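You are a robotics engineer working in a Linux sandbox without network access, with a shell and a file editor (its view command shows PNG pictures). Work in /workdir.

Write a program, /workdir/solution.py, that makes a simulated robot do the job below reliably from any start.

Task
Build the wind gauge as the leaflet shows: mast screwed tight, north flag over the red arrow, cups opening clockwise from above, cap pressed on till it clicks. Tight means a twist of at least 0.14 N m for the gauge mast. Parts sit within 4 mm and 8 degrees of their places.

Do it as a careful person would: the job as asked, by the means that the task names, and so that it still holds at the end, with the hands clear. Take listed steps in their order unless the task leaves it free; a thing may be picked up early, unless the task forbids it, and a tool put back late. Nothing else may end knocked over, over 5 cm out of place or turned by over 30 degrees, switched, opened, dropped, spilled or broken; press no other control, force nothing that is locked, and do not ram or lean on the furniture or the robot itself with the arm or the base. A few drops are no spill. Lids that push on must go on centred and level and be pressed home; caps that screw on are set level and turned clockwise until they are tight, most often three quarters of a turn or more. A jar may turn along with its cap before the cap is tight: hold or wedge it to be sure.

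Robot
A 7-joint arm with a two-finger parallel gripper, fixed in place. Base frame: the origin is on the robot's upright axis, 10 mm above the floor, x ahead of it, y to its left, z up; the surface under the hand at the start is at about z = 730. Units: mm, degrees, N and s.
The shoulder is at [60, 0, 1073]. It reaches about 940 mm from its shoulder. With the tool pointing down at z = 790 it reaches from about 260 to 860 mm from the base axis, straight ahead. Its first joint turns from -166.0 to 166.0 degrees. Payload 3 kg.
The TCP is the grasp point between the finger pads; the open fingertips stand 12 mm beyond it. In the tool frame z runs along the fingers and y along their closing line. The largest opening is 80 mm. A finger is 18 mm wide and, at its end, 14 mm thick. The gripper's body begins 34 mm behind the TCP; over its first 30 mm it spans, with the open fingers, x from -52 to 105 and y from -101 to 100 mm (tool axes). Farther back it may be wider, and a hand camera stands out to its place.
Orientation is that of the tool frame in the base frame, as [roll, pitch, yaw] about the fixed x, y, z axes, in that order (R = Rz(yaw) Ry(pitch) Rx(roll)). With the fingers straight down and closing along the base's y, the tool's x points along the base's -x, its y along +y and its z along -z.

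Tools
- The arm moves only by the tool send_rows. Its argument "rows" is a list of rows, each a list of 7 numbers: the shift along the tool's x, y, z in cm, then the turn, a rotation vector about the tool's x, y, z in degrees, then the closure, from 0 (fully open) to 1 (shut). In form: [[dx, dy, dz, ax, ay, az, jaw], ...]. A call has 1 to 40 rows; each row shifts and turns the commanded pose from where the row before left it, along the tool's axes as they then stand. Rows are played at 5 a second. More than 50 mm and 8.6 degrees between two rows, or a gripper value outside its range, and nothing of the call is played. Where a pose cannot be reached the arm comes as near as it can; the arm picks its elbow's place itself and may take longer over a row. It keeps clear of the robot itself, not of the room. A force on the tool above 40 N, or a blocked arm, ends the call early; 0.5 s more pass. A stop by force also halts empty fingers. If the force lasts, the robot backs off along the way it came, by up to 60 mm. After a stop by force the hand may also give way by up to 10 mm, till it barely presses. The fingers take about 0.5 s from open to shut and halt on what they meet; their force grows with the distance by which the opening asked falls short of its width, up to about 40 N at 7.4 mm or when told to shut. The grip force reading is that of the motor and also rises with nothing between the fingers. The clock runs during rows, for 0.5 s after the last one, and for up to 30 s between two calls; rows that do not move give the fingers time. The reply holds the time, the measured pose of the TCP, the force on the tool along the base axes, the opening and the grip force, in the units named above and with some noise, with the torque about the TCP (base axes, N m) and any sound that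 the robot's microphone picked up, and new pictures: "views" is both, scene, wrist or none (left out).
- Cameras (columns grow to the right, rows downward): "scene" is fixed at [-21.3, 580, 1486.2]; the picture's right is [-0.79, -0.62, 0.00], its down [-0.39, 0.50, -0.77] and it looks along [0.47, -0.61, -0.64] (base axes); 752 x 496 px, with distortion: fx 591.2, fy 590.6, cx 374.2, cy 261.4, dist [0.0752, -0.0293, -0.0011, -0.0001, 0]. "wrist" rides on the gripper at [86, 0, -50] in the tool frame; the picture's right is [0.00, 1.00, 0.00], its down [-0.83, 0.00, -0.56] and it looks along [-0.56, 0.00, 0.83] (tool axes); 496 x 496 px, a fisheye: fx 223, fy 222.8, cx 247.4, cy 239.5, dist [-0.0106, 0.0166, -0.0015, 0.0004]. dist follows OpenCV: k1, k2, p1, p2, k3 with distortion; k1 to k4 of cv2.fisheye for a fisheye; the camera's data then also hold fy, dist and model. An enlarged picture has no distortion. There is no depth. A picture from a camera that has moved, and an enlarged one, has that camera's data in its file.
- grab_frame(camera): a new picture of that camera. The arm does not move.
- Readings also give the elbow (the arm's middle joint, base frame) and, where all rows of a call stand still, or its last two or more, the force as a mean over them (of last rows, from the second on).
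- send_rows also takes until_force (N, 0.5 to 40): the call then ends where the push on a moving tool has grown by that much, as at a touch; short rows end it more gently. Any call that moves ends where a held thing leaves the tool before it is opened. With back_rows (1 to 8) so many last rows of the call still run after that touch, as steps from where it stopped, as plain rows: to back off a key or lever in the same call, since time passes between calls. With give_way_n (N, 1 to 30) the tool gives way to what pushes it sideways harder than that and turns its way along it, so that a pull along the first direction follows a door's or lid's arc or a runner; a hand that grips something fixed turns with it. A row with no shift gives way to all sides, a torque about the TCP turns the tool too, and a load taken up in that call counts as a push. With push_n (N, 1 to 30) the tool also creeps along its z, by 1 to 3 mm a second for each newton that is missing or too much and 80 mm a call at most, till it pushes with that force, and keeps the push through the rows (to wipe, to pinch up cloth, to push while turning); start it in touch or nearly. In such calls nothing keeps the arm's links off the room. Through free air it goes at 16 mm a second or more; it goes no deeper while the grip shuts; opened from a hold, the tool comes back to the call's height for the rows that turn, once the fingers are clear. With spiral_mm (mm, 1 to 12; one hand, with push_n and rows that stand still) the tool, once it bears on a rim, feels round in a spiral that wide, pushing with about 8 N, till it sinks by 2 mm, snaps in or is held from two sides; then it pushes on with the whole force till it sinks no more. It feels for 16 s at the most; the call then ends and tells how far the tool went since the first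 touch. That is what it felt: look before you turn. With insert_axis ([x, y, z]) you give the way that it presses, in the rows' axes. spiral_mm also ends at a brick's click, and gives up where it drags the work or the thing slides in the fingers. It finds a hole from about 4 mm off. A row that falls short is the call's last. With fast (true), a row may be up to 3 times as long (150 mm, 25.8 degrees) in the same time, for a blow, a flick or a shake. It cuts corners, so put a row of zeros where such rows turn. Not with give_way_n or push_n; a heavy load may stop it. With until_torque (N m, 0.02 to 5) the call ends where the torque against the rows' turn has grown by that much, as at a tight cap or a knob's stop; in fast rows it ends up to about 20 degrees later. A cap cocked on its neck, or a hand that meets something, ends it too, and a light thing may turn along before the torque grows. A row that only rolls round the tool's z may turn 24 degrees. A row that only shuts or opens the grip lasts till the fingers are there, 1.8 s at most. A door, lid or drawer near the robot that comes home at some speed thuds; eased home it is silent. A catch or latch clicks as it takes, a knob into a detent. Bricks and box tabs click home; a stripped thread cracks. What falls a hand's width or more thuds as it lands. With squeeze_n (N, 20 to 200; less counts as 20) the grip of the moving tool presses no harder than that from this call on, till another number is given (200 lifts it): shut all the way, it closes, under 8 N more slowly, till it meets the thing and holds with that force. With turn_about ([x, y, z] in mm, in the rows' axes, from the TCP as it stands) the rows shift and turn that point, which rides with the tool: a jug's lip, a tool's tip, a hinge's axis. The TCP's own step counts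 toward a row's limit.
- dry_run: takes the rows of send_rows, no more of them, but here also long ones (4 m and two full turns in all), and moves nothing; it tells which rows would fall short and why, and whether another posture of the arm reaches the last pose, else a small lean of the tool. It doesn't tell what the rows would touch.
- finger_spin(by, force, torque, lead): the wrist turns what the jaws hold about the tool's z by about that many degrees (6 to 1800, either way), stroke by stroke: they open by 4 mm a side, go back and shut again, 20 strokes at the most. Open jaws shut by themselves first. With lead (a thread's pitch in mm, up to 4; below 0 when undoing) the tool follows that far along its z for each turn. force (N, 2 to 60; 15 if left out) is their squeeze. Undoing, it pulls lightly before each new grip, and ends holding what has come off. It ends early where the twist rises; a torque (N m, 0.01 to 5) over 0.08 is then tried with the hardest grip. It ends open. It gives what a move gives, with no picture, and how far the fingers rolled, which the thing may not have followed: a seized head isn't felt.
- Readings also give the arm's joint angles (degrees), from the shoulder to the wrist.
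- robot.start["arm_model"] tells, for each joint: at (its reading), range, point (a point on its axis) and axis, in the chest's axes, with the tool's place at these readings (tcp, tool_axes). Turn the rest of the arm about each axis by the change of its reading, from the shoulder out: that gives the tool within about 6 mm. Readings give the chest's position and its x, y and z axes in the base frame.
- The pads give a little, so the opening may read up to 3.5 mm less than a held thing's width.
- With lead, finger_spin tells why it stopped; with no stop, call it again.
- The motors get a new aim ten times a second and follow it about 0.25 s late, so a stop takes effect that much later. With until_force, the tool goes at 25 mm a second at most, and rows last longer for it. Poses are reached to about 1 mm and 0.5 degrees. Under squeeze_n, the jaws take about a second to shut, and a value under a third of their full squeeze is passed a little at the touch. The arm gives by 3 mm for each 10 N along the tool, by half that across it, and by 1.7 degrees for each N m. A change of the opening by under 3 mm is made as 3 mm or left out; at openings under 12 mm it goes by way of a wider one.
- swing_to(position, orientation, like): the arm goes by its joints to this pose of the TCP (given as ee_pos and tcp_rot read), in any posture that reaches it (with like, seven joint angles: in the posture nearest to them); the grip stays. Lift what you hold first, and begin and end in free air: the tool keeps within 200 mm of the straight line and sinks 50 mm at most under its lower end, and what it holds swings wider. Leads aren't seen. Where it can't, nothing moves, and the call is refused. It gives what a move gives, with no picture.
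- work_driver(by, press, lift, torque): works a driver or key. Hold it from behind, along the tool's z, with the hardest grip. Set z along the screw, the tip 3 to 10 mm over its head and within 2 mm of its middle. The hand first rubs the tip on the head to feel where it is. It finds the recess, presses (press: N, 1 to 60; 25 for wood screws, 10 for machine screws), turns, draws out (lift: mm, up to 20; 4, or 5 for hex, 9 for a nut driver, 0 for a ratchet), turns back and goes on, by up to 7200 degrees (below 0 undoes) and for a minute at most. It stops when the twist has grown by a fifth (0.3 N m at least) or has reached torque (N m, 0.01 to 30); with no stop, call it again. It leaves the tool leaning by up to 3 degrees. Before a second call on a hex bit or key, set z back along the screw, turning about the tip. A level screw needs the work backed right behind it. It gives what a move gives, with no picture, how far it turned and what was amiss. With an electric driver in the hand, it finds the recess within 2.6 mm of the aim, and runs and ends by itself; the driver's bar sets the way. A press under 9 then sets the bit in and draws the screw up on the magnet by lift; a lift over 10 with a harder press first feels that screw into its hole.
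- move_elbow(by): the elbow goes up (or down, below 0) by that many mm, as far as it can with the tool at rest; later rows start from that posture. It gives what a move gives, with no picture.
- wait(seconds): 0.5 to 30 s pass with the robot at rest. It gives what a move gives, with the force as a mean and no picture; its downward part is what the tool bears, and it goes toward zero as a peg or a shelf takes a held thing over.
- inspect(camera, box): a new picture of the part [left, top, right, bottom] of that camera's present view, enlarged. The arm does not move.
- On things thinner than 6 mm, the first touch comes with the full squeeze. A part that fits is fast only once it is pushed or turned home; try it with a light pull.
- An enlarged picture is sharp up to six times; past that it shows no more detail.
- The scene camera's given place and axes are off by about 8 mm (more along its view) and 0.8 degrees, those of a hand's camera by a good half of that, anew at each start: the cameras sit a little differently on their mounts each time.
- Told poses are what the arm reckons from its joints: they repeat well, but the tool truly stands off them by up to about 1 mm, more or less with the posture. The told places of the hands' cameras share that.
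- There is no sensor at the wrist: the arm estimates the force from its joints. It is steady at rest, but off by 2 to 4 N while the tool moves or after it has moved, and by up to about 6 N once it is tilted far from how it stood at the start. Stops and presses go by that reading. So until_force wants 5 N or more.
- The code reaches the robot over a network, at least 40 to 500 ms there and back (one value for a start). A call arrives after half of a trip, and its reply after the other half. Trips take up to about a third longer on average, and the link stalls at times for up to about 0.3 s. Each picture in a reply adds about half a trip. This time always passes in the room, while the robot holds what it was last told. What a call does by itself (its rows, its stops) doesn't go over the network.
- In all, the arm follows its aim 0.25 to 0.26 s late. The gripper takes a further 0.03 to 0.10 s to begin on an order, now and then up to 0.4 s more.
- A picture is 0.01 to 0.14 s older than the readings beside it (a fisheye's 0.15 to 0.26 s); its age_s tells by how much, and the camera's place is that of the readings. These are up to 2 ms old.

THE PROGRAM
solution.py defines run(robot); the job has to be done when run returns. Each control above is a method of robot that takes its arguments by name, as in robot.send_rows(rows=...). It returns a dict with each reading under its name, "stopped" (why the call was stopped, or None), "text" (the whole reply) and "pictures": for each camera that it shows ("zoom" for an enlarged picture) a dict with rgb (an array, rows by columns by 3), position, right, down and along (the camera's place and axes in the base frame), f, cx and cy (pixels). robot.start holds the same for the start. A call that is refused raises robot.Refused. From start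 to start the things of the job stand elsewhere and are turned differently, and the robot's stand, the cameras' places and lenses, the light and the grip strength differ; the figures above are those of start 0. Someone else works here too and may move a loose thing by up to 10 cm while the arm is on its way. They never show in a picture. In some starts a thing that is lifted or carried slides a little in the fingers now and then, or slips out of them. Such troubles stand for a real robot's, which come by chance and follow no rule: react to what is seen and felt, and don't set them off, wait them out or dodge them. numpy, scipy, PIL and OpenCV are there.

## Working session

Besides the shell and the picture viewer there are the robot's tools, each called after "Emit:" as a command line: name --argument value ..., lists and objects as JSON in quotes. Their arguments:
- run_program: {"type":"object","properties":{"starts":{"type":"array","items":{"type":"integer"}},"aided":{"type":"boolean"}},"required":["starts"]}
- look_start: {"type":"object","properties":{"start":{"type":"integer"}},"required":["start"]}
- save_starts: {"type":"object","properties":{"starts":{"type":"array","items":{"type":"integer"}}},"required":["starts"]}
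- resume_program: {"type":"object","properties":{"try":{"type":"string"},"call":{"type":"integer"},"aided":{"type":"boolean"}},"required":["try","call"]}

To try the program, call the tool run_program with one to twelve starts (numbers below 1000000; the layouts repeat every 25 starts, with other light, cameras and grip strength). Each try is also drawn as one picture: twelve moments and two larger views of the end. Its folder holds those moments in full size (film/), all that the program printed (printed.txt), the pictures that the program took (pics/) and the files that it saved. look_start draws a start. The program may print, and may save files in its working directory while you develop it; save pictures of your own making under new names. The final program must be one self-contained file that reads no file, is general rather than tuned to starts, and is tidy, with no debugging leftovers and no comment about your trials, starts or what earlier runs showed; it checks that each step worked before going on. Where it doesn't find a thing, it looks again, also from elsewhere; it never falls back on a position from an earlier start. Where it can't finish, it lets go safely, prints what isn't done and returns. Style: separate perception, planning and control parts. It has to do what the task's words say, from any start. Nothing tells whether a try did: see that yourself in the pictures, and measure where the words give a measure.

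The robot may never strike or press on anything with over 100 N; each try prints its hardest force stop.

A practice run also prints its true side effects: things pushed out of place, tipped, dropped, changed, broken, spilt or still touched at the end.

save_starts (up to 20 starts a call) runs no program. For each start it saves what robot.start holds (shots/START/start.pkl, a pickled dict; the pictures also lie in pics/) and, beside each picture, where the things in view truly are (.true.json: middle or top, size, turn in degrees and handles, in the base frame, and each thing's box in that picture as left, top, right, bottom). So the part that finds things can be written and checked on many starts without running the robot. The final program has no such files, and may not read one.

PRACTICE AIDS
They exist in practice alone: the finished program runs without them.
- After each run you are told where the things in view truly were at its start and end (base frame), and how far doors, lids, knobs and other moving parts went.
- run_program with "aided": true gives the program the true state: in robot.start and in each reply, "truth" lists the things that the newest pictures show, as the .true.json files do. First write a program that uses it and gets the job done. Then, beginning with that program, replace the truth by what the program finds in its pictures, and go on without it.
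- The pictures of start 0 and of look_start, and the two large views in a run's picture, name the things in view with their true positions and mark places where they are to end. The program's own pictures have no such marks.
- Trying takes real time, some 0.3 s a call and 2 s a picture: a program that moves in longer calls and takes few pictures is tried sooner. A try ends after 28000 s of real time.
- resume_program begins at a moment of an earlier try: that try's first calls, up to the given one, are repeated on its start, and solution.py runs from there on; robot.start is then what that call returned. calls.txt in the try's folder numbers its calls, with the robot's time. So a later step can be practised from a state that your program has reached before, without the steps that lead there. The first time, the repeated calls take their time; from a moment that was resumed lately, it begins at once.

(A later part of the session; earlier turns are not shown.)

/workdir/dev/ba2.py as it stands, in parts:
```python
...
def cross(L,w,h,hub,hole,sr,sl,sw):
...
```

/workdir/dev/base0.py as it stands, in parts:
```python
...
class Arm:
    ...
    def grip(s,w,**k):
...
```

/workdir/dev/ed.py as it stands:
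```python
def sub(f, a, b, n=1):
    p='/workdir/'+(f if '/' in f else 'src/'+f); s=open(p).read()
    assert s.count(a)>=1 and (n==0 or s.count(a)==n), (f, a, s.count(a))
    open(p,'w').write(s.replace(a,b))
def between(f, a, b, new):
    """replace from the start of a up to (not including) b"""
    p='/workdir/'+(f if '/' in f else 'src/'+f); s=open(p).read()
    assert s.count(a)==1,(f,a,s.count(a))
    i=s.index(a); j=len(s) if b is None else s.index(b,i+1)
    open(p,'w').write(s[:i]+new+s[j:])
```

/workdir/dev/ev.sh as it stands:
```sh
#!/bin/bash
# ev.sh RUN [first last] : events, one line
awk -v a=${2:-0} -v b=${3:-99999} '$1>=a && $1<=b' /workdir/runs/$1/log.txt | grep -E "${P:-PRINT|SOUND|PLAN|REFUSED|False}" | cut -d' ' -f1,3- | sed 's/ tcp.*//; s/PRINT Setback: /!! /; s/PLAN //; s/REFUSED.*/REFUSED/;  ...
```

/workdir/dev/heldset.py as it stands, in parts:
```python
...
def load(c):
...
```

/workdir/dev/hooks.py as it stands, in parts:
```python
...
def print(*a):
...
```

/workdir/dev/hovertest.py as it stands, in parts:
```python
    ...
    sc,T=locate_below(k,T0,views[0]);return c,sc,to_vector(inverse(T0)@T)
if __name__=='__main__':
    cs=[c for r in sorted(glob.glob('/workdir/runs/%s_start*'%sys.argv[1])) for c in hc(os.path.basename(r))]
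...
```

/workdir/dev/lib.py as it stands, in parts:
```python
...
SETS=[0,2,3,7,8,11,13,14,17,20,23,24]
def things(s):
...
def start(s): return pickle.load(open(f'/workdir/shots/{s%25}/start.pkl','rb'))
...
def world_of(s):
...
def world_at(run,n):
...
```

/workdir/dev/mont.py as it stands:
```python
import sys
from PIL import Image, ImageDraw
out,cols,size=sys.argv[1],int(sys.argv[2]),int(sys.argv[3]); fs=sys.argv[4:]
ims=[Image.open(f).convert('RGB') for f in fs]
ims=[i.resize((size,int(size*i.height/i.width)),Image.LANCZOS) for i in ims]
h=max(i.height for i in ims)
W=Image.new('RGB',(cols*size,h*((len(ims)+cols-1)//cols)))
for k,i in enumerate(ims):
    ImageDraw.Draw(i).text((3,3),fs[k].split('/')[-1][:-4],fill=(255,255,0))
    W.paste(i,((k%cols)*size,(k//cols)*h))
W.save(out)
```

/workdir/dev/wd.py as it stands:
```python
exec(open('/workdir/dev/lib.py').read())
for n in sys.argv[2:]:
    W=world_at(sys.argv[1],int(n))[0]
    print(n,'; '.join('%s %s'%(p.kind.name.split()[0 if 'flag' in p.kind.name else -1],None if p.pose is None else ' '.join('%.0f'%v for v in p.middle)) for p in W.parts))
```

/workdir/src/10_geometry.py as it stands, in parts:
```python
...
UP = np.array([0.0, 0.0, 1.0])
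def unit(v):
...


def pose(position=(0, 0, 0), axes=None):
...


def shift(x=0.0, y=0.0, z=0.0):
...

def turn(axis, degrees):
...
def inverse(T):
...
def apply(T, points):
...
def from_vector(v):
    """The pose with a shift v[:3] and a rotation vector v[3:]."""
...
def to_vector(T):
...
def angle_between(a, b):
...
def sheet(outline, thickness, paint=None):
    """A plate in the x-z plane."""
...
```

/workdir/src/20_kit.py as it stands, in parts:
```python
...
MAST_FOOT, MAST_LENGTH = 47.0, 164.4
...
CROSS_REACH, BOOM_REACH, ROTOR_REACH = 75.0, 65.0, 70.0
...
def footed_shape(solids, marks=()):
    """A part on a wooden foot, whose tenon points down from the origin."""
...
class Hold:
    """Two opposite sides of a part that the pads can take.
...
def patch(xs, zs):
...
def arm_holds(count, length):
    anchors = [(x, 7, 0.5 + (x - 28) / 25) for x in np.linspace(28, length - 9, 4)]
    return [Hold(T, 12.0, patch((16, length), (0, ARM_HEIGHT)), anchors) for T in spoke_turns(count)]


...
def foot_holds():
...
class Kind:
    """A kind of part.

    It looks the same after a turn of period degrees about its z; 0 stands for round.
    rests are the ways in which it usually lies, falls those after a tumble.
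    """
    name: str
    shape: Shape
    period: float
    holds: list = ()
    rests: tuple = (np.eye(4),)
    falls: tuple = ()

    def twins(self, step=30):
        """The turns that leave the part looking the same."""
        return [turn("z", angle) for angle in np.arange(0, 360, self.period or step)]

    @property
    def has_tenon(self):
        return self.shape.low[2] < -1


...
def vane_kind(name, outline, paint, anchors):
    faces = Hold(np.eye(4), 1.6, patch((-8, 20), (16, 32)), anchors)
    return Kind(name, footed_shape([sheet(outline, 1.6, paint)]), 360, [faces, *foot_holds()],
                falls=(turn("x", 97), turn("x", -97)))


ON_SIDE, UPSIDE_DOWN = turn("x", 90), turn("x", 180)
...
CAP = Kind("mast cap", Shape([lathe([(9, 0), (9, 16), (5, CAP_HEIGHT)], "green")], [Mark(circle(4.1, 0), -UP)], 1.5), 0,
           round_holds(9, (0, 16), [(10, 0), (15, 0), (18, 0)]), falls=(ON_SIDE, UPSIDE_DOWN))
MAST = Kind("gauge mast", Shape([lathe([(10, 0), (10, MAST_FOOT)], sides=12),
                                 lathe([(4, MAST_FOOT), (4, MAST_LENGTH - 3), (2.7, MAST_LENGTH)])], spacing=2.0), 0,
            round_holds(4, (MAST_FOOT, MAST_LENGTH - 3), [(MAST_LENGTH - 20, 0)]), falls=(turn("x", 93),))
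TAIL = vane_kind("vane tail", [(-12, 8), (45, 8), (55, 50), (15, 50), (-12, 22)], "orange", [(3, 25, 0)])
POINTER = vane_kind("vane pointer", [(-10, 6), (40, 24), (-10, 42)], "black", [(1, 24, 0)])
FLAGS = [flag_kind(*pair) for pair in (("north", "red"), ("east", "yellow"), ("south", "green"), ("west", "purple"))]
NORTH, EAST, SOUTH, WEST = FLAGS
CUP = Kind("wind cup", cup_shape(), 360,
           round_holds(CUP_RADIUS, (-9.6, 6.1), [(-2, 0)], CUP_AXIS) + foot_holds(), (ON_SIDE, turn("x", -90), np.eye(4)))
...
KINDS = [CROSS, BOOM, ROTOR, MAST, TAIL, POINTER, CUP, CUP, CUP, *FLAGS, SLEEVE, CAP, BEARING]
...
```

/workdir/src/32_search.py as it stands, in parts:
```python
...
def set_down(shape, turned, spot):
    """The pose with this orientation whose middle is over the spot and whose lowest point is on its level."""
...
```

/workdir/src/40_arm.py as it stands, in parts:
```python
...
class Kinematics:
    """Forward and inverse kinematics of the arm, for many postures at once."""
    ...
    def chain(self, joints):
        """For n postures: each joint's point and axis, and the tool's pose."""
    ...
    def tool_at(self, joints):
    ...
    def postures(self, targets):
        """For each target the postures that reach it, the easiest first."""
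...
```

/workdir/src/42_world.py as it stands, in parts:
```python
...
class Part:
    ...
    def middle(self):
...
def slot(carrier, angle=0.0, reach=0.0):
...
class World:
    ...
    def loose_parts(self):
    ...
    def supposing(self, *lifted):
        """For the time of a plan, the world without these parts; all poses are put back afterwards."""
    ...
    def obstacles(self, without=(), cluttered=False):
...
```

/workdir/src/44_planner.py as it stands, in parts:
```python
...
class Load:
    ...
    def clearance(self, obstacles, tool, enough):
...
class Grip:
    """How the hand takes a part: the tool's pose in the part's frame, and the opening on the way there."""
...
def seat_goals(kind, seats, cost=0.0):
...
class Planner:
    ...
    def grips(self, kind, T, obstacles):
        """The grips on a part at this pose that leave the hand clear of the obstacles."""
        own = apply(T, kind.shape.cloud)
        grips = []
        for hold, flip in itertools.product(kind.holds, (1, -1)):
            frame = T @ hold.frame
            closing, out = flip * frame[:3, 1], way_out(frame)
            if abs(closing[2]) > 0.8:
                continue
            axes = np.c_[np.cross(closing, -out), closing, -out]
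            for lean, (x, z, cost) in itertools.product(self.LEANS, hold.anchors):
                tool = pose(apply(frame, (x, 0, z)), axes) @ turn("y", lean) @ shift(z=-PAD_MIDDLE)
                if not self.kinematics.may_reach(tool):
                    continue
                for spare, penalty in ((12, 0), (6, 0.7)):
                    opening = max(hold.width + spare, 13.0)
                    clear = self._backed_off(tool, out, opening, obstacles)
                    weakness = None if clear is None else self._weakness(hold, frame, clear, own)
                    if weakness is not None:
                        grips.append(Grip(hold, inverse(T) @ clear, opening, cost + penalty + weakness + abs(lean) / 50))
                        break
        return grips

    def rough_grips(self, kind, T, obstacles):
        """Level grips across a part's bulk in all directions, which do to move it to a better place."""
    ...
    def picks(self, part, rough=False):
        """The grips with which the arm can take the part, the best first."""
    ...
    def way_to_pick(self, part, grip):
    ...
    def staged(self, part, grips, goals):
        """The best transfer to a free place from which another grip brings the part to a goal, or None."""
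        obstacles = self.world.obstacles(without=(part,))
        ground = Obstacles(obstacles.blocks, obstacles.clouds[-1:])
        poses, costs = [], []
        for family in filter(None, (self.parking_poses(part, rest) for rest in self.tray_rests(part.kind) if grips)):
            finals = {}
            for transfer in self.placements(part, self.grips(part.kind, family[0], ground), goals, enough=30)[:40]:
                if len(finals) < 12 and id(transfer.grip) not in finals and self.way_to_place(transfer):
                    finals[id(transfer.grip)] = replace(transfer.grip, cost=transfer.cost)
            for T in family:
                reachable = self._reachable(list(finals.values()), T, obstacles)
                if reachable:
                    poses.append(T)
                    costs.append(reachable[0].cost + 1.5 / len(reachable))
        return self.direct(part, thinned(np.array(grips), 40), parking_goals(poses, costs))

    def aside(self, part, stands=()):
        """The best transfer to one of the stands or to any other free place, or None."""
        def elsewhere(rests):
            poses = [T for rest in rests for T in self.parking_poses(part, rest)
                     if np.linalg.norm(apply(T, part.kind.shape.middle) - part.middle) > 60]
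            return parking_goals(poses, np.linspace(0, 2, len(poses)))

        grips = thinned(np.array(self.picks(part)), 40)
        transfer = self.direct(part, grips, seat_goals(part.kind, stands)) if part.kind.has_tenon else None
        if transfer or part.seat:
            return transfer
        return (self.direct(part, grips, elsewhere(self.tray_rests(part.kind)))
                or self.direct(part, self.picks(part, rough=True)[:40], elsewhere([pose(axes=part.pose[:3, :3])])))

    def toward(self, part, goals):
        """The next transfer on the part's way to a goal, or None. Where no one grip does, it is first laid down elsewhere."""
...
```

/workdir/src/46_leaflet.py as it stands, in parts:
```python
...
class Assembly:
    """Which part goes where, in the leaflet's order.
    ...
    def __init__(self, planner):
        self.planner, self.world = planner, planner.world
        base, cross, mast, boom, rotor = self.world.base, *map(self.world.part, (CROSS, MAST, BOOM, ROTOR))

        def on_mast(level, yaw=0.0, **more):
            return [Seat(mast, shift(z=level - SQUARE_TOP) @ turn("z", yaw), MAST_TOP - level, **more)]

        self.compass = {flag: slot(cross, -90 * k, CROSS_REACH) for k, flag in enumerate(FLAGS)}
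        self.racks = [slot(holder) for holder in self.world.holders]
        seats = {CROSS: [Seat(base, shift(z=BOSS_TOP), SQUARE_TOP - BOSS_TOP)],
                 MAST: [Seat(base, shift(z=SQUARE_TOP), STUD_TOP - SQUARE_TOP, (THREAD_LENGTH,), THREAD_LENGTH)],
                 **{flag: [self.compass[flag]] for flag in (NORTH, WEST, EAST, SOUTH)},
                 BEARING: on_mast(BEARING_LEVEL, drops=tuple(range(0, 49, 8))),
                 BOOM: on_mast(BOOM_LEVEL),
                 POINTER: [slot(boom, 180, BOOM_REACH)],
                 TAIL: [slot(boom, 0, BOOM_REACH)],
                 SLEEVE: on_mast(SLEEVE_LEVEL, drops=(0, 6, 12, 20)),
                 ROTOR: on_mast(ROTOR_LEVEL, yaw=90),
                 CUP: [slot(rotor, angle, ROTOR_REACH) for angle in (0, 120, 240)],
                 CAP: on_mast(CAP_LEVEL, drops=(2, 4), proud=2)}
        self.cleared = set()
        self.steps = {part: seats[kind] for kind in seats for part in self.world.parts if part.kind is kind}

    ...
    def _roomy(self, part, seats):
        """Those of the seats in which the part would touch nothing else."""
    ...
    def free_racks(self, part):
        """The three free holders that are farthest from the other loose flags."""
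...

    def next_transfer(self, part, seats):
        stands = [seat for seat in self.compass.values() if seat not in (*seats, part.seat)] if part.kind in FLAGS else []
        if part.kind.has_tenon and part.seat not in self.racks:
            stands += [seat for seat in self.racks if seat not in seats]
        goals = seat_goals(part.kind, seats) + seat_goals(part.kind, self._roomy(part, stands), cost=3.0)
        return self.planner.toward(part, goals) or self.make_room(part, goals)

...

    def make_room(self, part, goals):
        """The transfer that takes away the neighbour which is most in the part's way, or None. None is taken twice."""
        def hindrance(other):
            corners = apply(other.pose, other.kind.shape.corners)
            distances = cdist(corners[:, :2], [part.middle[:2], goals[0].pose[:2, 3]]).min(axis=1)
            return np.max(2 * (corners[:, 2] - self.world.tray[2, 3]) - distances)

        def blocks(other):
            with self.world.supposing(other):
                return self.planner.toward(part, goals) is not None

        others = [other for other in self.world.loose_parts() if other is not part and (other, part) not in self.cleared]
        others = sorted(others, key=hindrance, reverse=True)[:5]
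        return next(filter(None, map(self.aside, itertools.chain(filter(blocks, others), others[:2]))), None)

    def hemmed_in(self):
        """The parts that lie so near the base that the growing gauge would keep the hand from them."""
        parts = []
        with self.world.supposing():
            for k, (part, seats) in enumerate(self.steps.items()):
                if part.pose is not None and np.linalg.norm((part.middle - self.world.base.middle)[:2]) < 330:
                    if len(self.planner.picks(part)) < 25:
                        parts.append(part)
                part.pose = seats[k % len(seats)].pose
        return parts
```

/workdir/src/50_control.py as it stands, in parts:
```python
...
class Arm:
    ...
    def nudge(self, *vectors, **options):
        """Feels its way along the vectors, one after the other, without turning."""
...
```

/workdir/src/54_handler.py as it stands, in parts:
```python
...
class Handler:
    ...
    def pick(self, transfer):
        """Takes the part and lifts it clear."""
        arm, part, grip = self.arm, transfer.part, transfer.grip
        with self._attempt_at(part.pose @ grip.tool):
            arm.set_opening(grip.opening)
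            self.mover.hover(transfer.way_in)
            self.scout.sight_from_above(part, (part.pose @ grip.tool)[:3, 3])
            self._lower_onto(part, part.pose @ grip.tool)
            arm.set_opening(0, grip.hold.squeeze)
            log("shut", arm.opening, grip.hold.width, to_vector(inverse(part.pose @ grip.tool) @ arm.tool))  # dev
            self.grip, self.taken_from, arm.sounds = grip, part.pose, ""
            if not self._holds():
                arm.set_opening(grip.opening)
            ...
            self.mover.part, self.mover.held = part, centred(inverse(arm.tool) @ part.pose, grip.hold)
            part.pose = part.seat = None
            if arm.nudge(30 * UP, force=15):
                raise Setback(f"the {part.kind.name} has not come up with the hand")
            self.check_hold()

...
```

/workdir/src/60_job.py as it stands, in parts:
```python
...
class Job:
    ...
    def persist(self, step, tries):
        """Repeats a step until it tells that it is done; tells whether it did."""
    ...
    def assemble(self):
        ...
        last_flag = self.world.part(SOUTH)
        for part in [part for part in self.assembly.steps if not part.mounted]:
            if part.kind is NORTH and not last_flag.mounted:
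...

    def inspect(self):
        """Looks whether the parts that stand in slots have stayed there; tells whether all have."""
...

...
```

```bash
cd /workdir && cat dev/plantest.py; sed -n 44,166p src/42_world.py; grep -n "def describe" -A10 dev/hooks.py
```

```text
exec(open('/workdir/dev/lib.py').read())
from multiprocessing import Pool
def desc(t):
    part=t.part;a=part.pose@t.grip.tool;b=t.goal.pose@t.grip.tool
    return '%s c%.0f %+d>%+d'%('R' if t.grip.hold.is_rough else 'h%d'%[h is t.grip.hold for h in part.kind.holds].index(True),t.cost,angle_between(a[:3,2],-UP)*np.sign(a[2,0]),angle_between(b[:3,2],-UP)*np.sign(b[2,0]))
def nm(p): return p.kind.name.split()[0 if 'flag' in p.kind.name else -1][:3]
def job(s):
    W,K,R,P=world_of(s);A=Assembly(P);out=[];t0=time.time()
    for p in A.hemmed_in():
        t=A.aside(p);out.append('CLEAR '+nm(p)+' '+(desc(t) if t else 'NONE'))
        if t: p.pose=t.goal.pose
    order=[(p,False) for p in A.steps];order.insert(2,(W.part(SOUTH),True))
    for part,temp in order:
        o=nm(part)+':'
        if temp and any(x.holds(part) for x in A.racks): continue
        for k in range(7):
            seats=A.free_racks(part) if temp else A.seats(part)
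            if os.environ.get('STOP')==nm(part) and not temp:
                pickle.dump([(p.pose,p.mounted) for p in W.parts],open('/tmp/stop.pkl','wb'));print(out);return
            t=A.next_transfer(part,seats)
            if t is None: o+=' NONE';break
            final=t.part is part and t.goal.seat in seats
            o+=' '+('' if final else 'stand%s '%('NESW012345678'[(list(A.compass.values())+A.racks).index(t.goal.seat)]) if t.goal.seat else 'park ')+('' if t.part is part else '['+nm(t.part)+'] ')+desc(t)+','
            A.cleared.add((t.part,part));t.part.pose=t.goal.pose;t.part.seat=t.goal.seat
            if not t.goal.seat:
                rest=max(P.tray_rests(t.part.kind),key=lambda r:max((t.goal.pose[:3,:3]@(r@S)[2,:3])[2] for S in t.part.kind.twins(360)))
                up=max((t.goal.pose[:3,:3]@(rest@S)[2,:3] for S in t.part.kind.twins(360)),key=lambda v:v[2])
                t.part.pose=set_down(t.part.kind.shape,from_vector(np.r_[0,0,0,unit(np.cross(up,UP))*angle_between(up,UP)])@pose(axes=t.goal.pose[:3,:3]),np.r_[t.part.middle[:2],W.tray[2,3]])
            if final: break
        else: o+=' LOOP'
        seat=t.goal.seat if t and final else A.seats(part)[0]
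        part.pose,part.seat,part.mounted=seat.pose,seat,not temp
        if k or t is None or t.cost>4: out.append(o)
    print(s,' | '.join(out),'%.0fs'%(time.time()-t0),flush=True)
Pool(2).map(job,[int(a) if a.isdigit() else a for a in sys.argv[1:]] or SETS,1)
class Part:
    """One of the kit's parts. Its pose is None while it is held or lost; it is mounted once it is where it belongs."""
    kind: Kind
    pose: np.ndarray = None
    mounted: bool = False
    seat: object = None

    @property
    def middle(self):
        return apply(self.pose, self.kind.shape.middle)


@dataclass(eq=False)
class Seat:
    """A place on a carrier, into which a part slides from above by depth.

    It may be let go at any of the drops above the place, and stands proud of it until it is fastened.
    """
    carrier: Part
    place: np.ndarray
    depth: float
    drops: tuple = (0,)
    proud: float = 0.0

    @property
    def pose(self):
        return self.carrier.pose @ self.place

    def misfit(self, part):
        """How far the part is from the place: sideways, upward, and in degrees. Parts that spin on the mast may point any way."""
        T = inverse(self.pose) @ part.pose
        if part.kind in SPINNERS or not part.kind.period:
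            angle = angle_between(T[:3, 2], UP)
        else:
            angle = min(gap(T, twin)[1] for twin in part.kind.twins())
        return np.array([np.linalg.norm(T[:2, 3]), T[2, 3], angle])

    def aligned(self, part):
        """Of the part's poses that look alike, the one that is nearest to the place."""
        return min((part.pose @ twin for twin in part.kind.twins()), key=lambda T: gap(T, self.pose)[1])

    def holds(self, part, loosely=False):
        sideways, upward, angle = self.misfit(part)
        return sideways < 3.5 and -3.5 < upward < 3 + loosely * self.proud and angle < 7


def slot(carrier, angle=0.0, reach=0.0):
    return Seat(carrier, turn("z", angle) @ shift(reach, 0, ARM_HEIGHT), TENON)


class World:
    """What is known of the bench. The tray's frame is where the base first stood."""

    def __init__(self, tray):
        self.base = Part(BASE, mounted=True)
        self.holders = [Part(HOLDER, mounted=True) for _ in HOLDERS]
        self.parts = [Part(kind) for kind in KINDS]
        self.leaflet = None
        self.lay_out(tray)

    def lay_out(self, tray):
        self.tray = self.base.pose = tray
        for holder, T in zip(self.holders, HOLDERS):
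            holder.pose = tray @ T

    def part(self, kind):
        return next(part for part in self.parts if part.kind is kind)

    def loose_parts(self):
        return [part for part in self.parts if not part.mounted and part.pose is not None]

    def move(self, part, T):
        """Notes a part's new pose, and with it those of the parts that it carries."""
        for other in self.parts:
            if other.seat and other.seat.carrier is part and other.pose is not None:
                self.move(other, T @ inverse(part.pose) @ other.pose)
        part.pose = T

    @contextlib.contextmanager
    def supposing(self, *lifted):
        """For the time of a plan, the world without these parts; all poses are put back afterwards."""
        poses = [part.pose for part in self.parts]
        for part in lifted:
            part.pose = None
        try:
            yield
        finally:
            for part, T in zip(self.parts, poses):
                part.pose = T

    def bodies(self, without=()):
        """The shape and pose of everything on the tray."""
        parts = [part for part in (self.base, *self.holders, *self.parts) if part.pose is not None and part not in without]
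        return [(shape, self.tray @ T) for shape, T in FITTINGS] + [(part.kind.shape, part.pose) for part in parts]

    def obstacles(self, without=(), cluttered=False):
        leaflet = self.tray @ LEAFLET_NEAREST if self.leaflet is None else self.leaflet
        blocks = [block.moved(self.tray) for block in GROUND + KEEP_OUT + [CLUTTER] * cluttered]
        blocks += [BASE.shape.solids[0].moved(self.base.pose), LEAFLET_BULK.solids[0].moved(leaflet)]
        clouds = [apply(T, shape.cloud) for shape, T in self.bodies(without)]
        return Obstacles(Shape(blocks), clouds + [apply(leaflet, LEAFLET_BULK.edge)])


class Obstacles:
    """Large convex blocks, and clouds of points for the small things."""

    def __init__(self, blocks, clouds):
        self.blocks, self.clouds = blocks, clouds
        self.lows = np.array([cloud.min(axis=0) for cloud in clouds])
        self.highs = np.array([cloud.max(axis=0) for cloud in clouds])

    def points_within(self, low, high):
        near = np.flatnonzero(np.all((self.lows < high) & (self.highs > low), axis=1))
        return np.concatenate([self.clouds[k] for k in near]) if len(near) else np.zeros((0, 3))

    def clearance(self, shape, T, enough):
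        """How far the shape at this pose stays from everything, up to enough."""
        corners = apply(T, shape.corners)
        least = min(enough, self.blocks.distance(corners).min())
        points = self.points_within(corners.min(axis=0) - enough, corners.max(axis=0) + enough)
        local = T[:3, :3].T @ (points - T[:3, 3]).T
        near = np.all((local > shape.low[:, None] - enough) & (local < shape.high[:, None] + enough), axis=0)
        return min(least, shape.distance(local[:, near].T).min()) if near.any() else least
42:def describe(t):
43-    if t is None: return None
44-    part = t.part; a = part.pose @ t.grip.tool; b = t.goal.pose @ t.grip.tool
45-    return '%s -> %s %s c%.1f %+d>%+d' % (part.kind.name, t.goal.seat.carrier.kind.name if t.goal.seat else 'park', 'R' if t.grip.hold.is_rough else 'h%d' % [h is t.grip.hold for h in part.kind.holds].index(True), t.cost, angle_between(a[:3, 2], -UP) * np.sign(a[2, 0]), angle_between(b[:3, 2], -UP) * np.sign(b[2, 0])) + ' tcp' + _fmt(t.grip.tool[:3, 3])
46-_CALL = {}
47-class Logged:
48-    def __init__(s, robot): s._r = robot; s.start = robot.start; s.Refused = robot.Refused
49-    def __getattr__(s, name):
50-        def call(**k):
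51-            try: r = getattr(s._r, name)(**k)
52-            except s._r.Refused as e:
```

```bash
cd /workdir && sed -i "s#'src/'+f)#'src/'+f+('' if f.endswith('.py') else '.py'))#" dev/ed.py && python3 /tmp/e.py && python3 dev/hovertest.py 025
```

```text
25 111 vane boom 0.47 [-0.  -0.9 -0.1  0.  -0.   0.1] -> 0.51 [-1.7 -0.9 -0.1  0.  -0.1  0.1]
26 110 vane pointer 0.75 [-0.3 -0.5 -0.   0.   0.  -0.2] -> 0.84 [-2.3 -0.5  0.   0.1  0.  -0.2]
26 171 wind cup 0.4 [-0.3  0.1  1.3 -0.  -0.2  0. ] -> 0.45 [-0.2  0.   0.6 -0.  -0.2  0. ]
27 59 north flag 0.41 [-0.2  0.1  1.   0.   0.1 -0. ] -> 0.40 [-0.2  0.1  1.   0.   0.1 -0. ]
27 198 wind cup 0.43 [ 0.   0.  -0.3 -0.   0.1  0. ] -> 0.44 [ 0.   0.  -0.3 -0.   0.1  0. ]
32 167 wind cup 0.46 [ 0.1 -0.  -0.5  0.   0.4  0. ] -> 0.62 [-0.2  0.  -0.7  0.  -0.5 -0. ]
38 136 vane tail 0.46 [-0.5  1.5 -0.   0.1  0.  -2.1] -> 0.90 [-0.7  1.1 -0.   0.1  0.   0. ]
38 190 vane pointer 0.27 [-0.  -0.5  0.  -0.   0.   0. ] -> 0.70 [-1.1  1.1  0.  -0.1  0.  -0. ]
38 223 vane tail 0.44 [-0.1 -0.4 -0.1  0.1  0.  -0.1] -> 0.95 [ 0.   1.3  0.1  0.2  0.  -0.1]
39 94 brass bearing 0.01 [-1.  -0.2 -0.   0.   0.   0. ] -> 0.01 [-0.1 -0.  -0.  -0.   0.   0. ]
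315
```

```bash
cd /workdir && cat > /tmp/e.py <<'EOF'
exec(open('/workdir/dev/ed.py').read())
sub('20_kit','''    anchors = [(x, 7, 0.5 + (x - 28) / 25) for x in np.linspace(28, length - 9, 4)]''','''    anchors = [(x, 7, 0.5) for x in np.linspace(28, length - 9, 4)]''')
sub('20_kit','[(MAST_LENGTH - 20, 0)]), falls','[(MAST_LENGTH - 20, 0), (MAST_FOOT + 15, 1.5)]),\n            falls')
sub('20_kit','''    return Kind(name, footed_shape([sheet(outline, 1.6, paint)]), 360, [faces, *foot_holds()],''',
'''    beside_sheet = [(side * x, z, 1.0) for side in (1, -1) for x in (10.5, 12, 13.5) for z in (8, 10.5, 13)]
    half_foot = Hold(turn("z", 90), 20.0, patch((-5, 5), (1, 9)), beside_sheet)
    return Kind(name, footed_shape([sheet(outline, 1.6, paint)]), 360, [faces, half_foot, *foot_holds()],''')
sub('44_planner','''                        grips.append(Grip(hold, inverse(T) @ clear, opening, cost + penalty + weakness + abs(lean) / 50))''',
'''                        overhang = max(np.linalg.norm((own.mean(axis=0) - clear[:3, 3])[:2]) - 28, 0)
                        grips.append(Grip(hold, inverse(T) @ clear, opening, cost + penalty + weakness + abs(lean) / 50 + overhang / 25))''')
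sub('46_leaflet','''        self.racks = [slot(holder) for holder in self.world.holders]
''','''        self.racks = [slot(holder) for holder in self.world.holders]
        vane_slots = [slot(boom, angle, reach) for angle in (0, 180) for reach in (BOOM_REACH, -BOOM_REACH)]
        self.stands = {**dict.fromkeys(FLAGS, list(self.compass.values())), POINTER: vane_slots, TAIL: vane_slots}
''')
sub('46_leaflet','''                 POINTER: [slot(boom, 180, BOOM_REACH)],
                 TAIL: [slot(boom, 0, BOOM_REACH)],''','''                 POINTER: [vane_slots[2]],
                 TAIL: [vane_slots[0]],''')
sub('46_leaflet','''[seat for seat in self.compass.values() if seat not in (*seats, part.seat)] if part.kind in FLAGS else []''','''[seat for seat in self.stands.get(part.kind, ()) if seat not in (*seats, part.seat)]''')
EOF
python3 /tmp/e.py; cat > dev/falltest.py <<'EOF'
exec(open('/workdir/dev/lib.py').read())
from multiprocessing import Pool
def desc(t):
    part=t.part;a=part.pose@t.grip.tool;b=t.goal.pose@t.grip.tool
    return '%s c%.0f %+d>%+d'%('R' if t.grip.hold.is_rough else 'h%d'%[h is t.grip.hold for h in part.kind.holds].index(True),t.cost,angle_between(a[:3,2],-UP)*np.sign(a[2,0]),angle_between(b[:3,2],-UP)*np.sign(b[2,0]))
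def nm(p): return p.kind.name.split()[0 if 'flag' in p.kind.name else -1][:3]
def settle(W,P,t):
    t.part.pose=t.goal.pose;t.part.seat=t.goal.seat
    if not t.goal.seat:
        k=t.part.kind;rests=[r for r in k.rests+k.falls if not k.has_tenon or r[2,2]<.5]
        up=max((t.goal.pose[:3,:3]@(rest@S)[2,:3] for rest in rests for S in k.twins(5)),key=lambda v:v[2])
        t.part.pose=set_down(k.shape,from_vector(np.r_[0,0,0,unit(np.cross(up,UP))*angle_between(up,UP)])@pose(axes=t.goal.pose[:3,:3]),np.r_[t.part.middle[:2],W.tray[2,3]])
def setup(name,seed):
    rng=np.random.default_rng(seed);s=SETS[seed%len(SETS)]
    W,K,R,P=world_of(s);A=Assembly(P)
    steps=list(A.steps);idx=[i for i,p in enumerate(steps) if nm(p)==name];i=idx[seed%len(idx)];part=steps[i]
    for p in steps[:i]: p.seat=A.seats(p)[0];p.pose=p.seat.pose;p.mounted=True
    if part.kind in FLAGS and part.kind is not SOUTH: f=W.part(SOUTH);f.seat=A.free_racks(f)[0];f.pose=f.seat.pose
    k=part.kind;rests=[r for r in (k.falls or k.rests) if r[2,2]>-.9 and (r[2,2]<.5 or not k.has_tenon)] or k.rests
    ob=W.obstacles(without=(part,))
    while True:
        T=set_down(k.shape,turn('z',rng.uniform(0,360))@rests[rng.integers(len(rests))],apply(W.tray,(rng.normal(0,170),rng.uniform(-200,100),0)))
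        if ob.clearance(k.shape,shift(z=3)@T,3)>2: break
    part.pose=T;return W,K,R,P,A,part,s
def job(a):
    name,seed=a;W,K,R,P,A,part,s=setup(name,seed);t0=time.time()
    o='%s/%d L%d %s:'%(name,seed,s,apply(inverse(W.tray),part.middle)[:2].round().astype(int));ok=False
    for k in range(6):
        seats=A.seats(part);t=A.next_transfer(part,seats)
        if t is None: o+=' NONE';break
        ok=t.part is part and t.goal.seat in seats
        o+=' '+('' if ok else t.goal.seat.carrier.kind.name.split()[-1]+' ' if t.goal.seat else 'park ')+('' if t.part is part else '['+nm(t.part)+'] ')+desc(t)+','
        A.cleared.add((t.part,part));settle(W,P,t);t.part.mounted=False
        if ok: break
    print(('ok  ' if ok else 'BAD ')+o,'%.0fs'%(time.time()-t0),flush=True)
if __name__=='__main__':
    a,b=map(int,sys.argv[2].split('-'))
    Pool(2).map(job,[(n,s) for n in sys.argv[1].split(',') for s in range(a,b)],1)
EOF
time timeout 560 python3 dev/falltest.py mas,sle,cap,bea,poi,tai 0-4
```

```text
ok  mas/1 L2 [-321  -38]: h6 c3 -9>+83, 1s
ok  mas/0 L0 [ -22 -188]: h6 c4 -9>+83, 1s
ok  mas/3 L7 [-434   40]: h7 c3 -17>+83, 1s
ok  mas/2 L3 [-135  -73]: h6 c3 -9>+83, 1s
ok  sle/0 L0 [ -22 -188]: h6 c3 +25>-65, 1s
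ok  sle/2 L3 [306  19]: h6 c2 -14>+75, 1s
ok  sle/3 L7 [-434   40]: h6 c2 -19>+70, 1s
ok  sle/1 L2 [ 99 -35]: park R c5 -19>-19, h6 c2 -14>+75, 3s
BAD cap/1 L2 [ 140 -157]: NONE 5s
ok  cap/0 L0 [ -22 -188]: park h6 c8 +59>-30, h4 c1 +4>+4, 8s
BAD cap/2 L3 [-89  44]: park R c6 +50>+50, NONE 8s
ok  bea/0 L0 [ -22 -188]: h5 c3 -17>+80, 1s
ok  bea/1 L2 [ 140 -157]: h7 c4 +17>-80, 1s
ok  cap/3 L7 [-434   40]: park h6 c5 +45>-45, h2 c1 +4>+4, 8s
ok  bea/3 L7 [-434   40]: h6 c2 -14>+75, 1s
ok  bea/2 L3 [-89  44]: park R c6 +40>+40, h6 c2 -14>+74, 2s
ok  poi/0 L0 [-215   45]: h1 c4 +45>-52, 1s
ok  poi/1 L2 [-125   37]: park h2 c13 +0>+0, holder h1 c8 +54>-41, h0 c1 +0>+0, 8s
ok  poi/3 L7 [565 -83]: h1 c7 +65>-31, 0s
ok  poi/2 L3 [  70 -105]: park h1 c11 -4>-4, boom h1 c7 +54>-42, h0 c2 -14>-14, 9s
ok  tai/0 L0 [-395 -190]: h1 c5 +59>-37, 1s
ok  tai/1 L2 [ -30 -117]: boom h1 c10 +54>-41, h0 c1 -4>-4, 3s
ok  tai/2 L3 [123  -7]: park h1 c12 -24>-24, boom h1 c8 +59>-37, h0 c1 +0>+0, 6s
ok  tai/3 L7 [ -34 -200]: park h2 c9 +0>+0, h1 c6 +54>-41, 4s
real	0m38.770s
user	1m14.766s
sys	0m0.762s
```

```bash
cd /workdir && time timeout 570 python3 dev/falltest.py nor,wes,eas,sou,cup,boo,rot,poi,tai,sle,cap 4-14 > /tmp/fall.txt; grep -c ^ok /tmp/fall.txt; grep BAD /tmp/fall.txt; awk -F, 'NF>4' /tmp/fall.txt | grep ^ok
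```

```text
97
BAD sou/4 L8 [-279  -87]: park [rot] h0 c2 +0>+0, park [boo] h0 c2 +0>+0, park [sle] h7 c1 +5>+5, park [cap] h11 c1 +0>+0, park [bea] h3 c2 +0>+2, park [cup] h8 c1 +0>+1, 39s
BAD sou/5 L11 [-225  -45]: park [sle] h0 c1 +0>+0, park [rot] h1 c2 +0>+1, holder [cup] h7 c1 -14>-15, park [boo] h0 c2 -1>+0, park [cap] h2 c1 +0>+0, park [bea] h9 c2 +0>+3, 40s
BAD sou/6 L13 [230   4]: park [sle] h7 c1 +0>+0, park [rot] h0 c2 +0>+0, holder [tai] h0 c1 +0>+3, holder [cup] h8 c5 +50>-48, holder [poi] h0 c1 +0>+0, holder [cup] h6 c2 -25>+65, 40s
BAD sou/7 L14 [228  39]: park [cup] h7 c2 -10>-11, park [rot] h0 c2 +0>+0, park [cup] h9 c3 -5>-12, park [sle] h8 c1 -10>-9, holder [tai] h0 c1 +0>-3, holder [poi] h0 c1 +0>+0, 43s
BAD sou/8 L17 [-227 -104]: park [sle] h3 c1 +0>+0, park [rot] h1 c2 +0>+0, park [boo] h0 c2 +5>+4, park [bea] h9 c2 +0>+2, park [cap] h10 c1 +0>+0, park [cup] h3 c1 +0>+0, 34s
BAD sou/9 L20 [  43 -192]: park [cap] h10 c1 +0>-1, park [sle] h10 c1 +0>+2, park [rot] h1 c2 -5>+0, holder [tai] h0 c1 +0>-3, park [cup] h3 c1 -1>+1, park [bea] h6 c2 +0>-1, 46s
BAD sou/10 L23 [-123   49]: park [sle] h4 c1 +0>+0, park [rot] h2 c2 -5>-3, park [cup] h3 c1 +0>+0, park [bea] h4 c2 +0>+3, park [cap] h7 c1 +0>+0, holder [tai] h0 c1 +0>-3, 41s
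BAD sou/11 L24 [-254 -161]: park [rot] h0 c2 +0>+0, park [sle] h0 c2 -30>-29, park [cap] h7 c1 +0>+0, park [boo] h0 c2 -1>+0, holder [poi] h0 c1 +0>+0, holder h0 c8 -25>+74, 39s
BAD sou/12 L0 [ 178 -143]: park h3 c4 -9>-9, park [sle] h2 c1 +0>+0, park [boo] h0 c2 +2>+0, park [rot] h1 c2 +0>-1, park [bea] h11 c2 +0>-1, park [cap] h9 c2 -15>-14, 32s
BAD sou/13 L2 [-523   43]: park R c10 +39>+39, park [sle] h7 c2 +25>+25, park [rot] h0 c2 -10>-8, park [boo] h0 c2 -5>+0, park [bea] h5 c2 +0>-1, park [cap] h4 c1 +0>+1, 33s
BAD cap/4 L8 [-30  93]: NONE 4s
BAD cap/9 L20 [194  75]: NONE 3s
BAD sle/11 L24 [-10  84]: park [rot] h1 c2 +0>+0, park [cup] h6 c1 +0>+0, park [cap] h7 c1 +0>+0, park [cup] h5 c2 -10>-10, park [cup] h5 c2 -13>+19, NONE 52s
ok  eas/12 L0 [ 178 -143]: park h3 c4 -9>-9, park [sle] h2 c1 +0>+0, park h0 c5 +0>+0, h0 c3 -19>+80, 8s
real	6m7.611s
user	12m0.958s
sys	0m3.180s
```

```bash
cd /workdir && cat > /tmp/e.py <<'EOF'
exec(open('/workdir/dev/ed.py').read())
sub('20_kit','''    rests are the ways in which it usually lies, falls those after a tumble.
''','''    rests are the ways in which it usually lies, falls those after a tumble.
    Let go in one of its teeters, it drops back into its rest.
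''')
sub('20_kit','''    falls: tuple = ()
''','''    falls: tuple = ()
    teeters: tuple = ()
''')
sub('20_kit','''(18, 0)]), falls=(ON_SIDE, UPSIDE_DOWN))''','''(18, 0)]), falls=(ON_SIDE, UPSIDE_DOWN),
           teeters=tuple(shift(z=3) @ turn(axis, angle) for axis in "xy" for angle in (-20, 20)))''')
sub('44_planner','''                    poses.append(T)
                    costs.append(reachable[0].cost + 1.5 / len(reachable))
''','''                    cost = reachable[0].cost + 1.5 / len(reachable)
                    poses += [T] + [T @ teeter for teeter in part.kind.teeters]
                    costs += [cost] + [cost + 3] * len(part.kind.teeters)
''')
between('46_leaflet','    def next_transfer(','    def aside(','''    def _toward(self, part, seats):
        """The next transfer of the part toward one of the seats; on the way it may be stood in another slot."""
        stands = [seat for seat in self.stands.get(part.kind, ()) if seat not in (*seats, part.seat)]
        if part.kind.has_tenon and part.seat not in self.racks:
            stands += [seat for seat in self.racks if seat not in seats]
        return self.planner.toward(part, seat_goals(part.kind, seats) + seat_goals(part.kind, self._roomy(part, stands), cost=3.0))

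    def next_transfer(self, part, seats):
        return self._toward(part, seats) or self.make_room(part, seats)

''')
between('46_leaflet','    def make_room(','    def hemmed_in(','''    def make_room(self, part, seats):
        """The transfer that takes away the neighbour which is most in the part's way, or None. None is taken twice."""
        def hindrance(other):
            corners = apply(other.pose, other.kind.shape.corners)
            distances = cdist(corners[:, :2], [part.middle[:2], seats[0].pose[:2, 3]]).min(axis=1)
            return np.max(2 * (corners[:, 2] - self.world.tray[2, 3]) - distances)

        def blocks(other):
            with self.world.supposing(other):
                return self._toward(part, seats) is not None

        loose = [other for other in self.world.loose_parts() if other is not part and (other, part) not in self.cleared]
        loose = sorted(loose, key=hindrance, reverse=True)[:5]
        flags = [other for other in map(self.world.part, (EAST, WEST)) if other.mounted and part.kind in FLAGS]
        nearest = [other for other in loose[:2] if hindrance(other) > -60]
        return next(filter(None, map(self.aside, itertools.chain(filter(blocks, flags + loose), nearest))), None)

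''')
sub('54_handler','''            part.pose = part.seat = None
            if arm.nudge(30''','''            part.pose, part.seat, part.mounted = None, None, False
            if arm.nudge(30''')
between('60_job','''        for part in [part for part in self.assembly.steps if not part.mounted]:''','    def inspect(','''        for _ in range(2 * len(KINDS)):
            part = next((part for part in self.assembly.steps if not part.mounted), None)
            if part is None:
                return True
            if part.kind is NORTH and not last_flag.mounted:
                self.persist(functools.partial(self.stand_up, last_flag), self.MOST_MOVES)
            if not self.persist(functools.partial(self.mount, part), self.MOST_MOVES):
                break
        return False

''')
EOF
python3 /tmp/e.py; (timeout 280 python3 dev/falltest.py sou,cap 1-10); dev/ev.sh 025_start39 1100; python3 dev/wd.py 025_start39 1500 | grep -E "cup|cap"
```

```text
ok  sou/2 L3 [306  19]: holder [eas] h1 c1 -4>-4, cross h0 c6 -19>+80, h1 c1 -4>-4, 5s
ok  sou/3 L7 [-434   40]: holder [eas] h1 c1 -4>-4, cross h0 c6 -19>+80, h1 c1 -4>-4, 4s
ok  sou/1 L2 [154 -73]: holder [eas] h1 c1 -4>-4, park h0 c8 +0>+0, cross h0 c6 -19>+80, h1 c1 -4>-4, 10s
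ok  sou/4 L8 [-279  -87]: holder [eas] h1 c1 -4>-4, cross h0 c10 +44>-54, h1 c1 -4>-4, 5s
ok  sou/5 L11 [-225  -45]: holder [eas] h1 c1 -4>-4, cross h0 c6 -19>+80, h1 c1 -4>-4, 5s
ok  sou/6 L13 [230   4]: holder [eas] h1 c1 -4>-4, cross h0 c6 -19>+80, h1 c1 -4>-4, 5s
ok  sou/7 L14 [228  39]: holder [eas] h1 c1 -4>-4, cross h0 c10 +39>-59, h1 c1 -4>-4, 5s
ok  sou/9 L20 [  43 -192]: holder [eas] h1 c1 -4>-4, cross h0 c6 -19>+80, h1 c1 -4>-4, 5s
ok  sou/8 L17 [-227 -104]: holder [eas] h1 c1 -4>-4, park h0 c7 +0>+0, h0 c5 +59>-40, 7s
BAD cap/1 L2 [ 140 -157]: NONE 5s
ok  cap/2 L3 [-89  44]: park R c6 +50>+50, park h6 c6 -14>+54, h6 c1 +4>+4, 11s
ok  cap/3 L7 [-434   40]: park h6 c5 +45>-45, h2 c1 +4>+4, 8s
BAD cap/4 L8 [-30  93]: NONE 3s
ok  cap/5 L11 [-225  -45]: park h6 c5 +50>-40, h2 c1 +4>+4, 8s
ok  cap/6 L13 [302 -89]: park h6 c7 +25>-44, h2 c1 +4>+4, 8s
ok  cap/7 L14 [228  39]: park h6 c5 +45>-45, h4 c1 +4>+4, 8s
BAD cap/9 L20 [194  75]: NONE 2s
ok  cap/8 L17 [-227 -104]: park h6 c6 -14>+54, h4 c1 +4>+4, 8s
1118 cup -> park h8 c4.3 -15>-16;1144 cup -> rotor h6 c1.9 +4>-83;1203 mast cap -> park h2 c1.3 +0>+0;1231 !! the hand has no way to take the cup.;1244 mast cap -> park h9 c1.3 +0>+0;1273 !! the hand has no way to take the cup.;1286 mast cap -> park h5 c1.2 +0>+0;1314 !! the hand has no way to take the cup.;1327 mast cap -> park h5 c1.3 +0>+0;1356 !! the hand has no way to take the cup.;1369 mast cap -> park h3 c1.3 +0>+0;1397 !! the hand has no way to take the cup.;1410 mast cap -> park h6 c1.2 +0>+0;1438 !! the hand has no way to take the cup.;1438 PRINT Not done: cup, mast cap.;
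1500 cross 512 411 805; boom 512 411 879; rotor 523 424 955; mast 512 411 894; tail 580 355 903; pointer 450 462 896; cup 554 468 985; cup 442 422 986; cup 913 263 764; north 570 363 826; east 464 354 825; south 455 459 825; west 561 468 825; sleeve 512 410 916; cap 226 471 759; bearing 513 411 865
```

```bash
cd /workdir && cat > /tmp/a.py <<'EOF'
exec(open('/workdir/dev/lib.py').read())
W,K,R,P=world_at('025_start39',1200)
p=[p for p in W.parts if p.kind is CUP and not p.mounted][0]
print(inverse(W.tray)@p.pose,np.linalg.norm(p.middle-K.shoulder),apply(inverse(W.tray),K.shoulder))
ob=W.obstacles(without=(p,))
g=P.grips(p.kind,p.pose,ob);r=P.rough_grips(p.kind,p.pose,ob);print(len(g),len(r),len(P.picks(p)),len(P.picks(p,True)))
for gr in P.picks(p)+P.picks(p,True):
    t=p.pose@gr.tool;print(gr.hold.is_rough,t[:3,2],gr.cost,P.way_to_pick(p,gr) is not None)
for gr in (g+r)[::8]:
    t=p.pose@gr.tool;print(gr.hold.is_rough,t[:3,2],len(K.postures([t])[0]))
EOF
python3 /tmp/a.py; grep -E "examine wind cup" runs/025_start39/log.txt | tail -1; sed -n 20,106p src/40_arm.py; grep "stock wind cup" -A0 runs/025_start39/log.txt | head -3
```

```text
[[  0.71  -0.01  -0.71 425.68]
 [  0.59  -0.55   0.59 118.36]
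 [ -0.39  -0.84  -0.38  28.23]
 [  0.     0.     0.     1.  ]] 943.6205647044916 [ -97.06 -602.34  325.08]
0 0 0 0
1435 3378 #216 examine wind cup 0.68
        self.low, self.high = np.array(model["range"], float).T
        self.points = apply(chest, model["point"])
        self.axes = unit(model["axis"]) @ chest[:3, :3].T
        self.tool = chest @ pose(model["tcp"], np.array(model["tool_axes"]).T)
        self.shoulder = self.points[0]
        self._wrist = apply(inverse(self.tool), self.points[6])
        self._length = np.linalg.norm(np.diff(self.points[[0, 3, 5, 6]], axis=0), axis=1).sum()
        self._cross = np.array([np.cross(np.eye(3), axis) for axis in self.axes])

    def chain(self, joints):
        """For n postures: each joint's point and axis, and the tool's pose."""
        angles = np.radians(np.atleast_2d(joints) - self.rest)[..., None, None]
        turns = np.eye(3) + np.sin(angles) * self._cross + (1 - np.cos(angles)) * (self._cross @ self._cross)
        count = len(turns)
        R, point = np.broadcast_to(np.eye(3), (count, 3, 3)), np.tile(self.shoulder, (count, 1))
        points, axes = np.empty((count, 7, 3)), np.empty((count, 7, 3))
        links = np.diff(np.r_[self.points, self.tool[None, :3, 3]], axis=0)
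        for j in range(7):
            points[:, j], axes[:, j] = point, R @ self.axes[j]
            R = R @ turns[:, j]
            point = point + R @ links[j]
        tools = np.tile(np.eye(4), (count, 1, 1))
        tools[:, :3, :3], tools[:, :3, 3] = R @ self.tool[:3, :3], point
        return points, axes, tools

    def tool_at(self, joints):
        return self.chain(joints)[2][0]

    def may_reach(self, tool):
        """A quick test that rules out poses far beyond the arm's length."""
        return np.linalg.norm(apply(tool, self._wrist) - self.shoulder) < self._length

    def solve(self, targets, seeds, rounds=40):
        """Postures near the seeds that reach the targets, and which of them do."""
        joints = np.array(np.atleast_2d(seeds), float)
        targets = np.broadcast_to(targets, (len(joints), 4, 4))
        low, high = self.low + JOINT_MARGIN, self.high - JOINT_MARGIN
        low[3] = STRAIGHTEST_ELBOW
        reached = np.zeros(len(joints), bool)
        for _ in range(rounds):
            busy = np.flatnonzero(~reached)
            if len(busy) == 0:
                break
            q, goal = joints[busy], targets[busy]
            points, axes, tools = self.chain(q)
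            twist = Rotation.from_matrix(goal[:, :3, :3] @ tools[:, :3, :3].transpose(0, 2, 1)).as_rotvec()
            error = np.c_[(goal[:, :3, 3] - tools[:, :3, 3]) / 300, twist]
            size = np.linalg.norm(error, axis=1)
            reached[busy] = size < 1e-3
            J = np.concatenate([np.cross(axes, tools[:, None, :3, 3] - points) / 300, axes], axis=2)
            push = (J @ error[..., None])[..., 0]
            ease = JOINT_EASE * ~(((q <= low) & (push < 0)) | ((q >= high) & (push > 0)))
            eased = J * ease[..., None]
            damping = (2e-5 + 0.02 * size ** 2)[:, None, None] * np.eye(6)
            step = np.degrees(eased @ np.linalg.solve(J.transpose(0, 2, 1) @ eased + damping, error[..., None]))[..., 0]
            step *= np.minimum(1, 25 / np.maximum(np.abs(step).max(axis=1, keepdims=True), 1e-9))
            joints[busy] = np.clip(q + step, low, high)
        return joints, reached

    def seeds(self, target):
        """Elbow-up postures that face the target, to start the search from."""
        bearing = heading(target[:3, 3] - 200 * target[:3, 2] - self.shoulder)
        seeds = np.array([[bearing - 0.7 * swivel, 25, swivel, 100, 0, 55, 0] for swivel in (0, -35, 35)], float)
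        for seed, tool in zip(seeds, self.chain(seeds)[2]):
            swing = np.cross(tool[:3, 2], target[:3, 2])
            aligned = from_vector(np.r_[0, 0, 0, unit(swing) * angle_between(tool[:3, 2], target[:3, 2])]) @ tool
            roll = heading(aligned[:3, :3].T @ target[:3, 0])
            centre = (self.low[6] + self.high[6]) / 2
            seed[6] = centre + wrap(roll - centre)
        return seeds

    def strain(self, joints):
        """How awkward postures are: near a limit, stretched out, or with the elbow swung aside."""
        joints = np.atleast_2d(joints)
        room = np.minimum(joints - self.low, self.high - joints)
        room[:, 3] = np.minimum(room[:, 3], joints[:, 3] - STRAIGHTEST_ELBOW + 3)
        return np.sum(np.maximum(1 - room / 25, 0) ** 2, axis=1) * 3 + (joints[:, 2] / 70) ** 2 + (joints[:, 4] / 150) ** 2

    def postures(self, targets):
        """For each target the postures that reach it, the easiest first."""
        if len(targets) == 0:
            return []
        seeds = np.array([self.seeds(target) for target in targets])
        count = seeds.shape[1]
        joints, reached = self.solve(np.repeat(np.array(targets), count, axis=0), seeds.reshape(-1, 7))
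        found = [q[ok] for q, ok in zip(joints.reshape(-1, count, 7), reached.reshape(-1, count))]
        return [q[np.argsort(self.strain(q))] if len(q) else q for q in found]
37 169 stock wind cup 0.74 [836 271 766 -87 -47 51]
37 209 stock wind cup 0.72 [720 347 758 60 -82 -82]
37 480 stock wind cup 0.77 [917 237 778 -115 16 27]
```

```bash
cd /workdir && sed -n 1,14p src/40_arm.py | tail -9; cat > /tmp/a.py <<'EOF'
exec(open('/workdir/dev/lib.py').read())
W,K,R,P=world_at('025_start39',1200)
p=[p for p in W.parts if p.kind is CUP and not p.mounted][0]
print(K._wrist,K._length,K.low,K.high)
for e in (27,32,38,45,50):
    print(e,max(np.linalg.norm(K.tool_at([0,60,0,e,0,a,0])[:3,3]-K.shoulder) for a in range(-60,90)))
truth=pickle.load(open('/workdir/dev/truth.pkl','rb'))
for n,T in truth[14]:
    if n=='wind cup': print(to_vector(T))
for s in range(25):
    st=start(s);sh=Kinematics(st).shoulder
    print(s,sorted([(int(np.linalg.norm(np.array(t['centre'])-sh)),t['name'].split()[-1]) for t in things(s) if any(t['name']==k.name for k in KINDS)])[-1],end='; ')
EOF
python3 /tmp/a.py; python3 dev/plantest.py 14; python3 dev/mont.py pics/a.png 2 480 runs/025_start39/ov/216_{0,1}.jpg
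```

```text
JOINT_MARGIN = 4.0
STRAIGHTEST_ELBOW = 34.0
JOINT_EASE = np.array([1, 1, 0.4, 1, 1, 1, 1.5])
JOINT_EFFORT = np.array([1, 1, 1, 1, 0.5, 0.5, 0.3])


class Kinematics:
    """Forward and inverse kinematics of the arm, for many postures at once."""
[  -0.03   -0.01 -100.  ] 857.9848099795728 [-164.  -99. -164.    6. -164.  -33. -209.] [164.  99. 164. 174. 164. 179. 119.]
27 944.370604299221
32 943.6211810376808
38 940.9424972241292
45 935.35084920571
50 929.7492285290413
14 CLEAR wes h3 c4 -5>-5 | CLEAR eas h0 c2 -5>-4 | sou: park h0 c8 +0>+0, standE h0 c6 -19>+80, h1 c1 -4>-4, | nor: park h0 c9 -8>-17, standE h0 c6 -19>+80, h1 c1 -4>-4, | eas: h0 c6 +50>-50, | cup: park h8 c4 -15>-16, h9 c2 -9>+82, | cup: park h9 c4 -5>-12, h8 c1 -14>+77, | cup: park R c9 +59>+59, h10 c4 +59>-64, 53sTraceback (most recent call last):
  File "/tmp/a.py", line 8, in <module>
    for n,T in truth[14]:
        ^^^
ValueError: too many values to unpack (expected 2)
```

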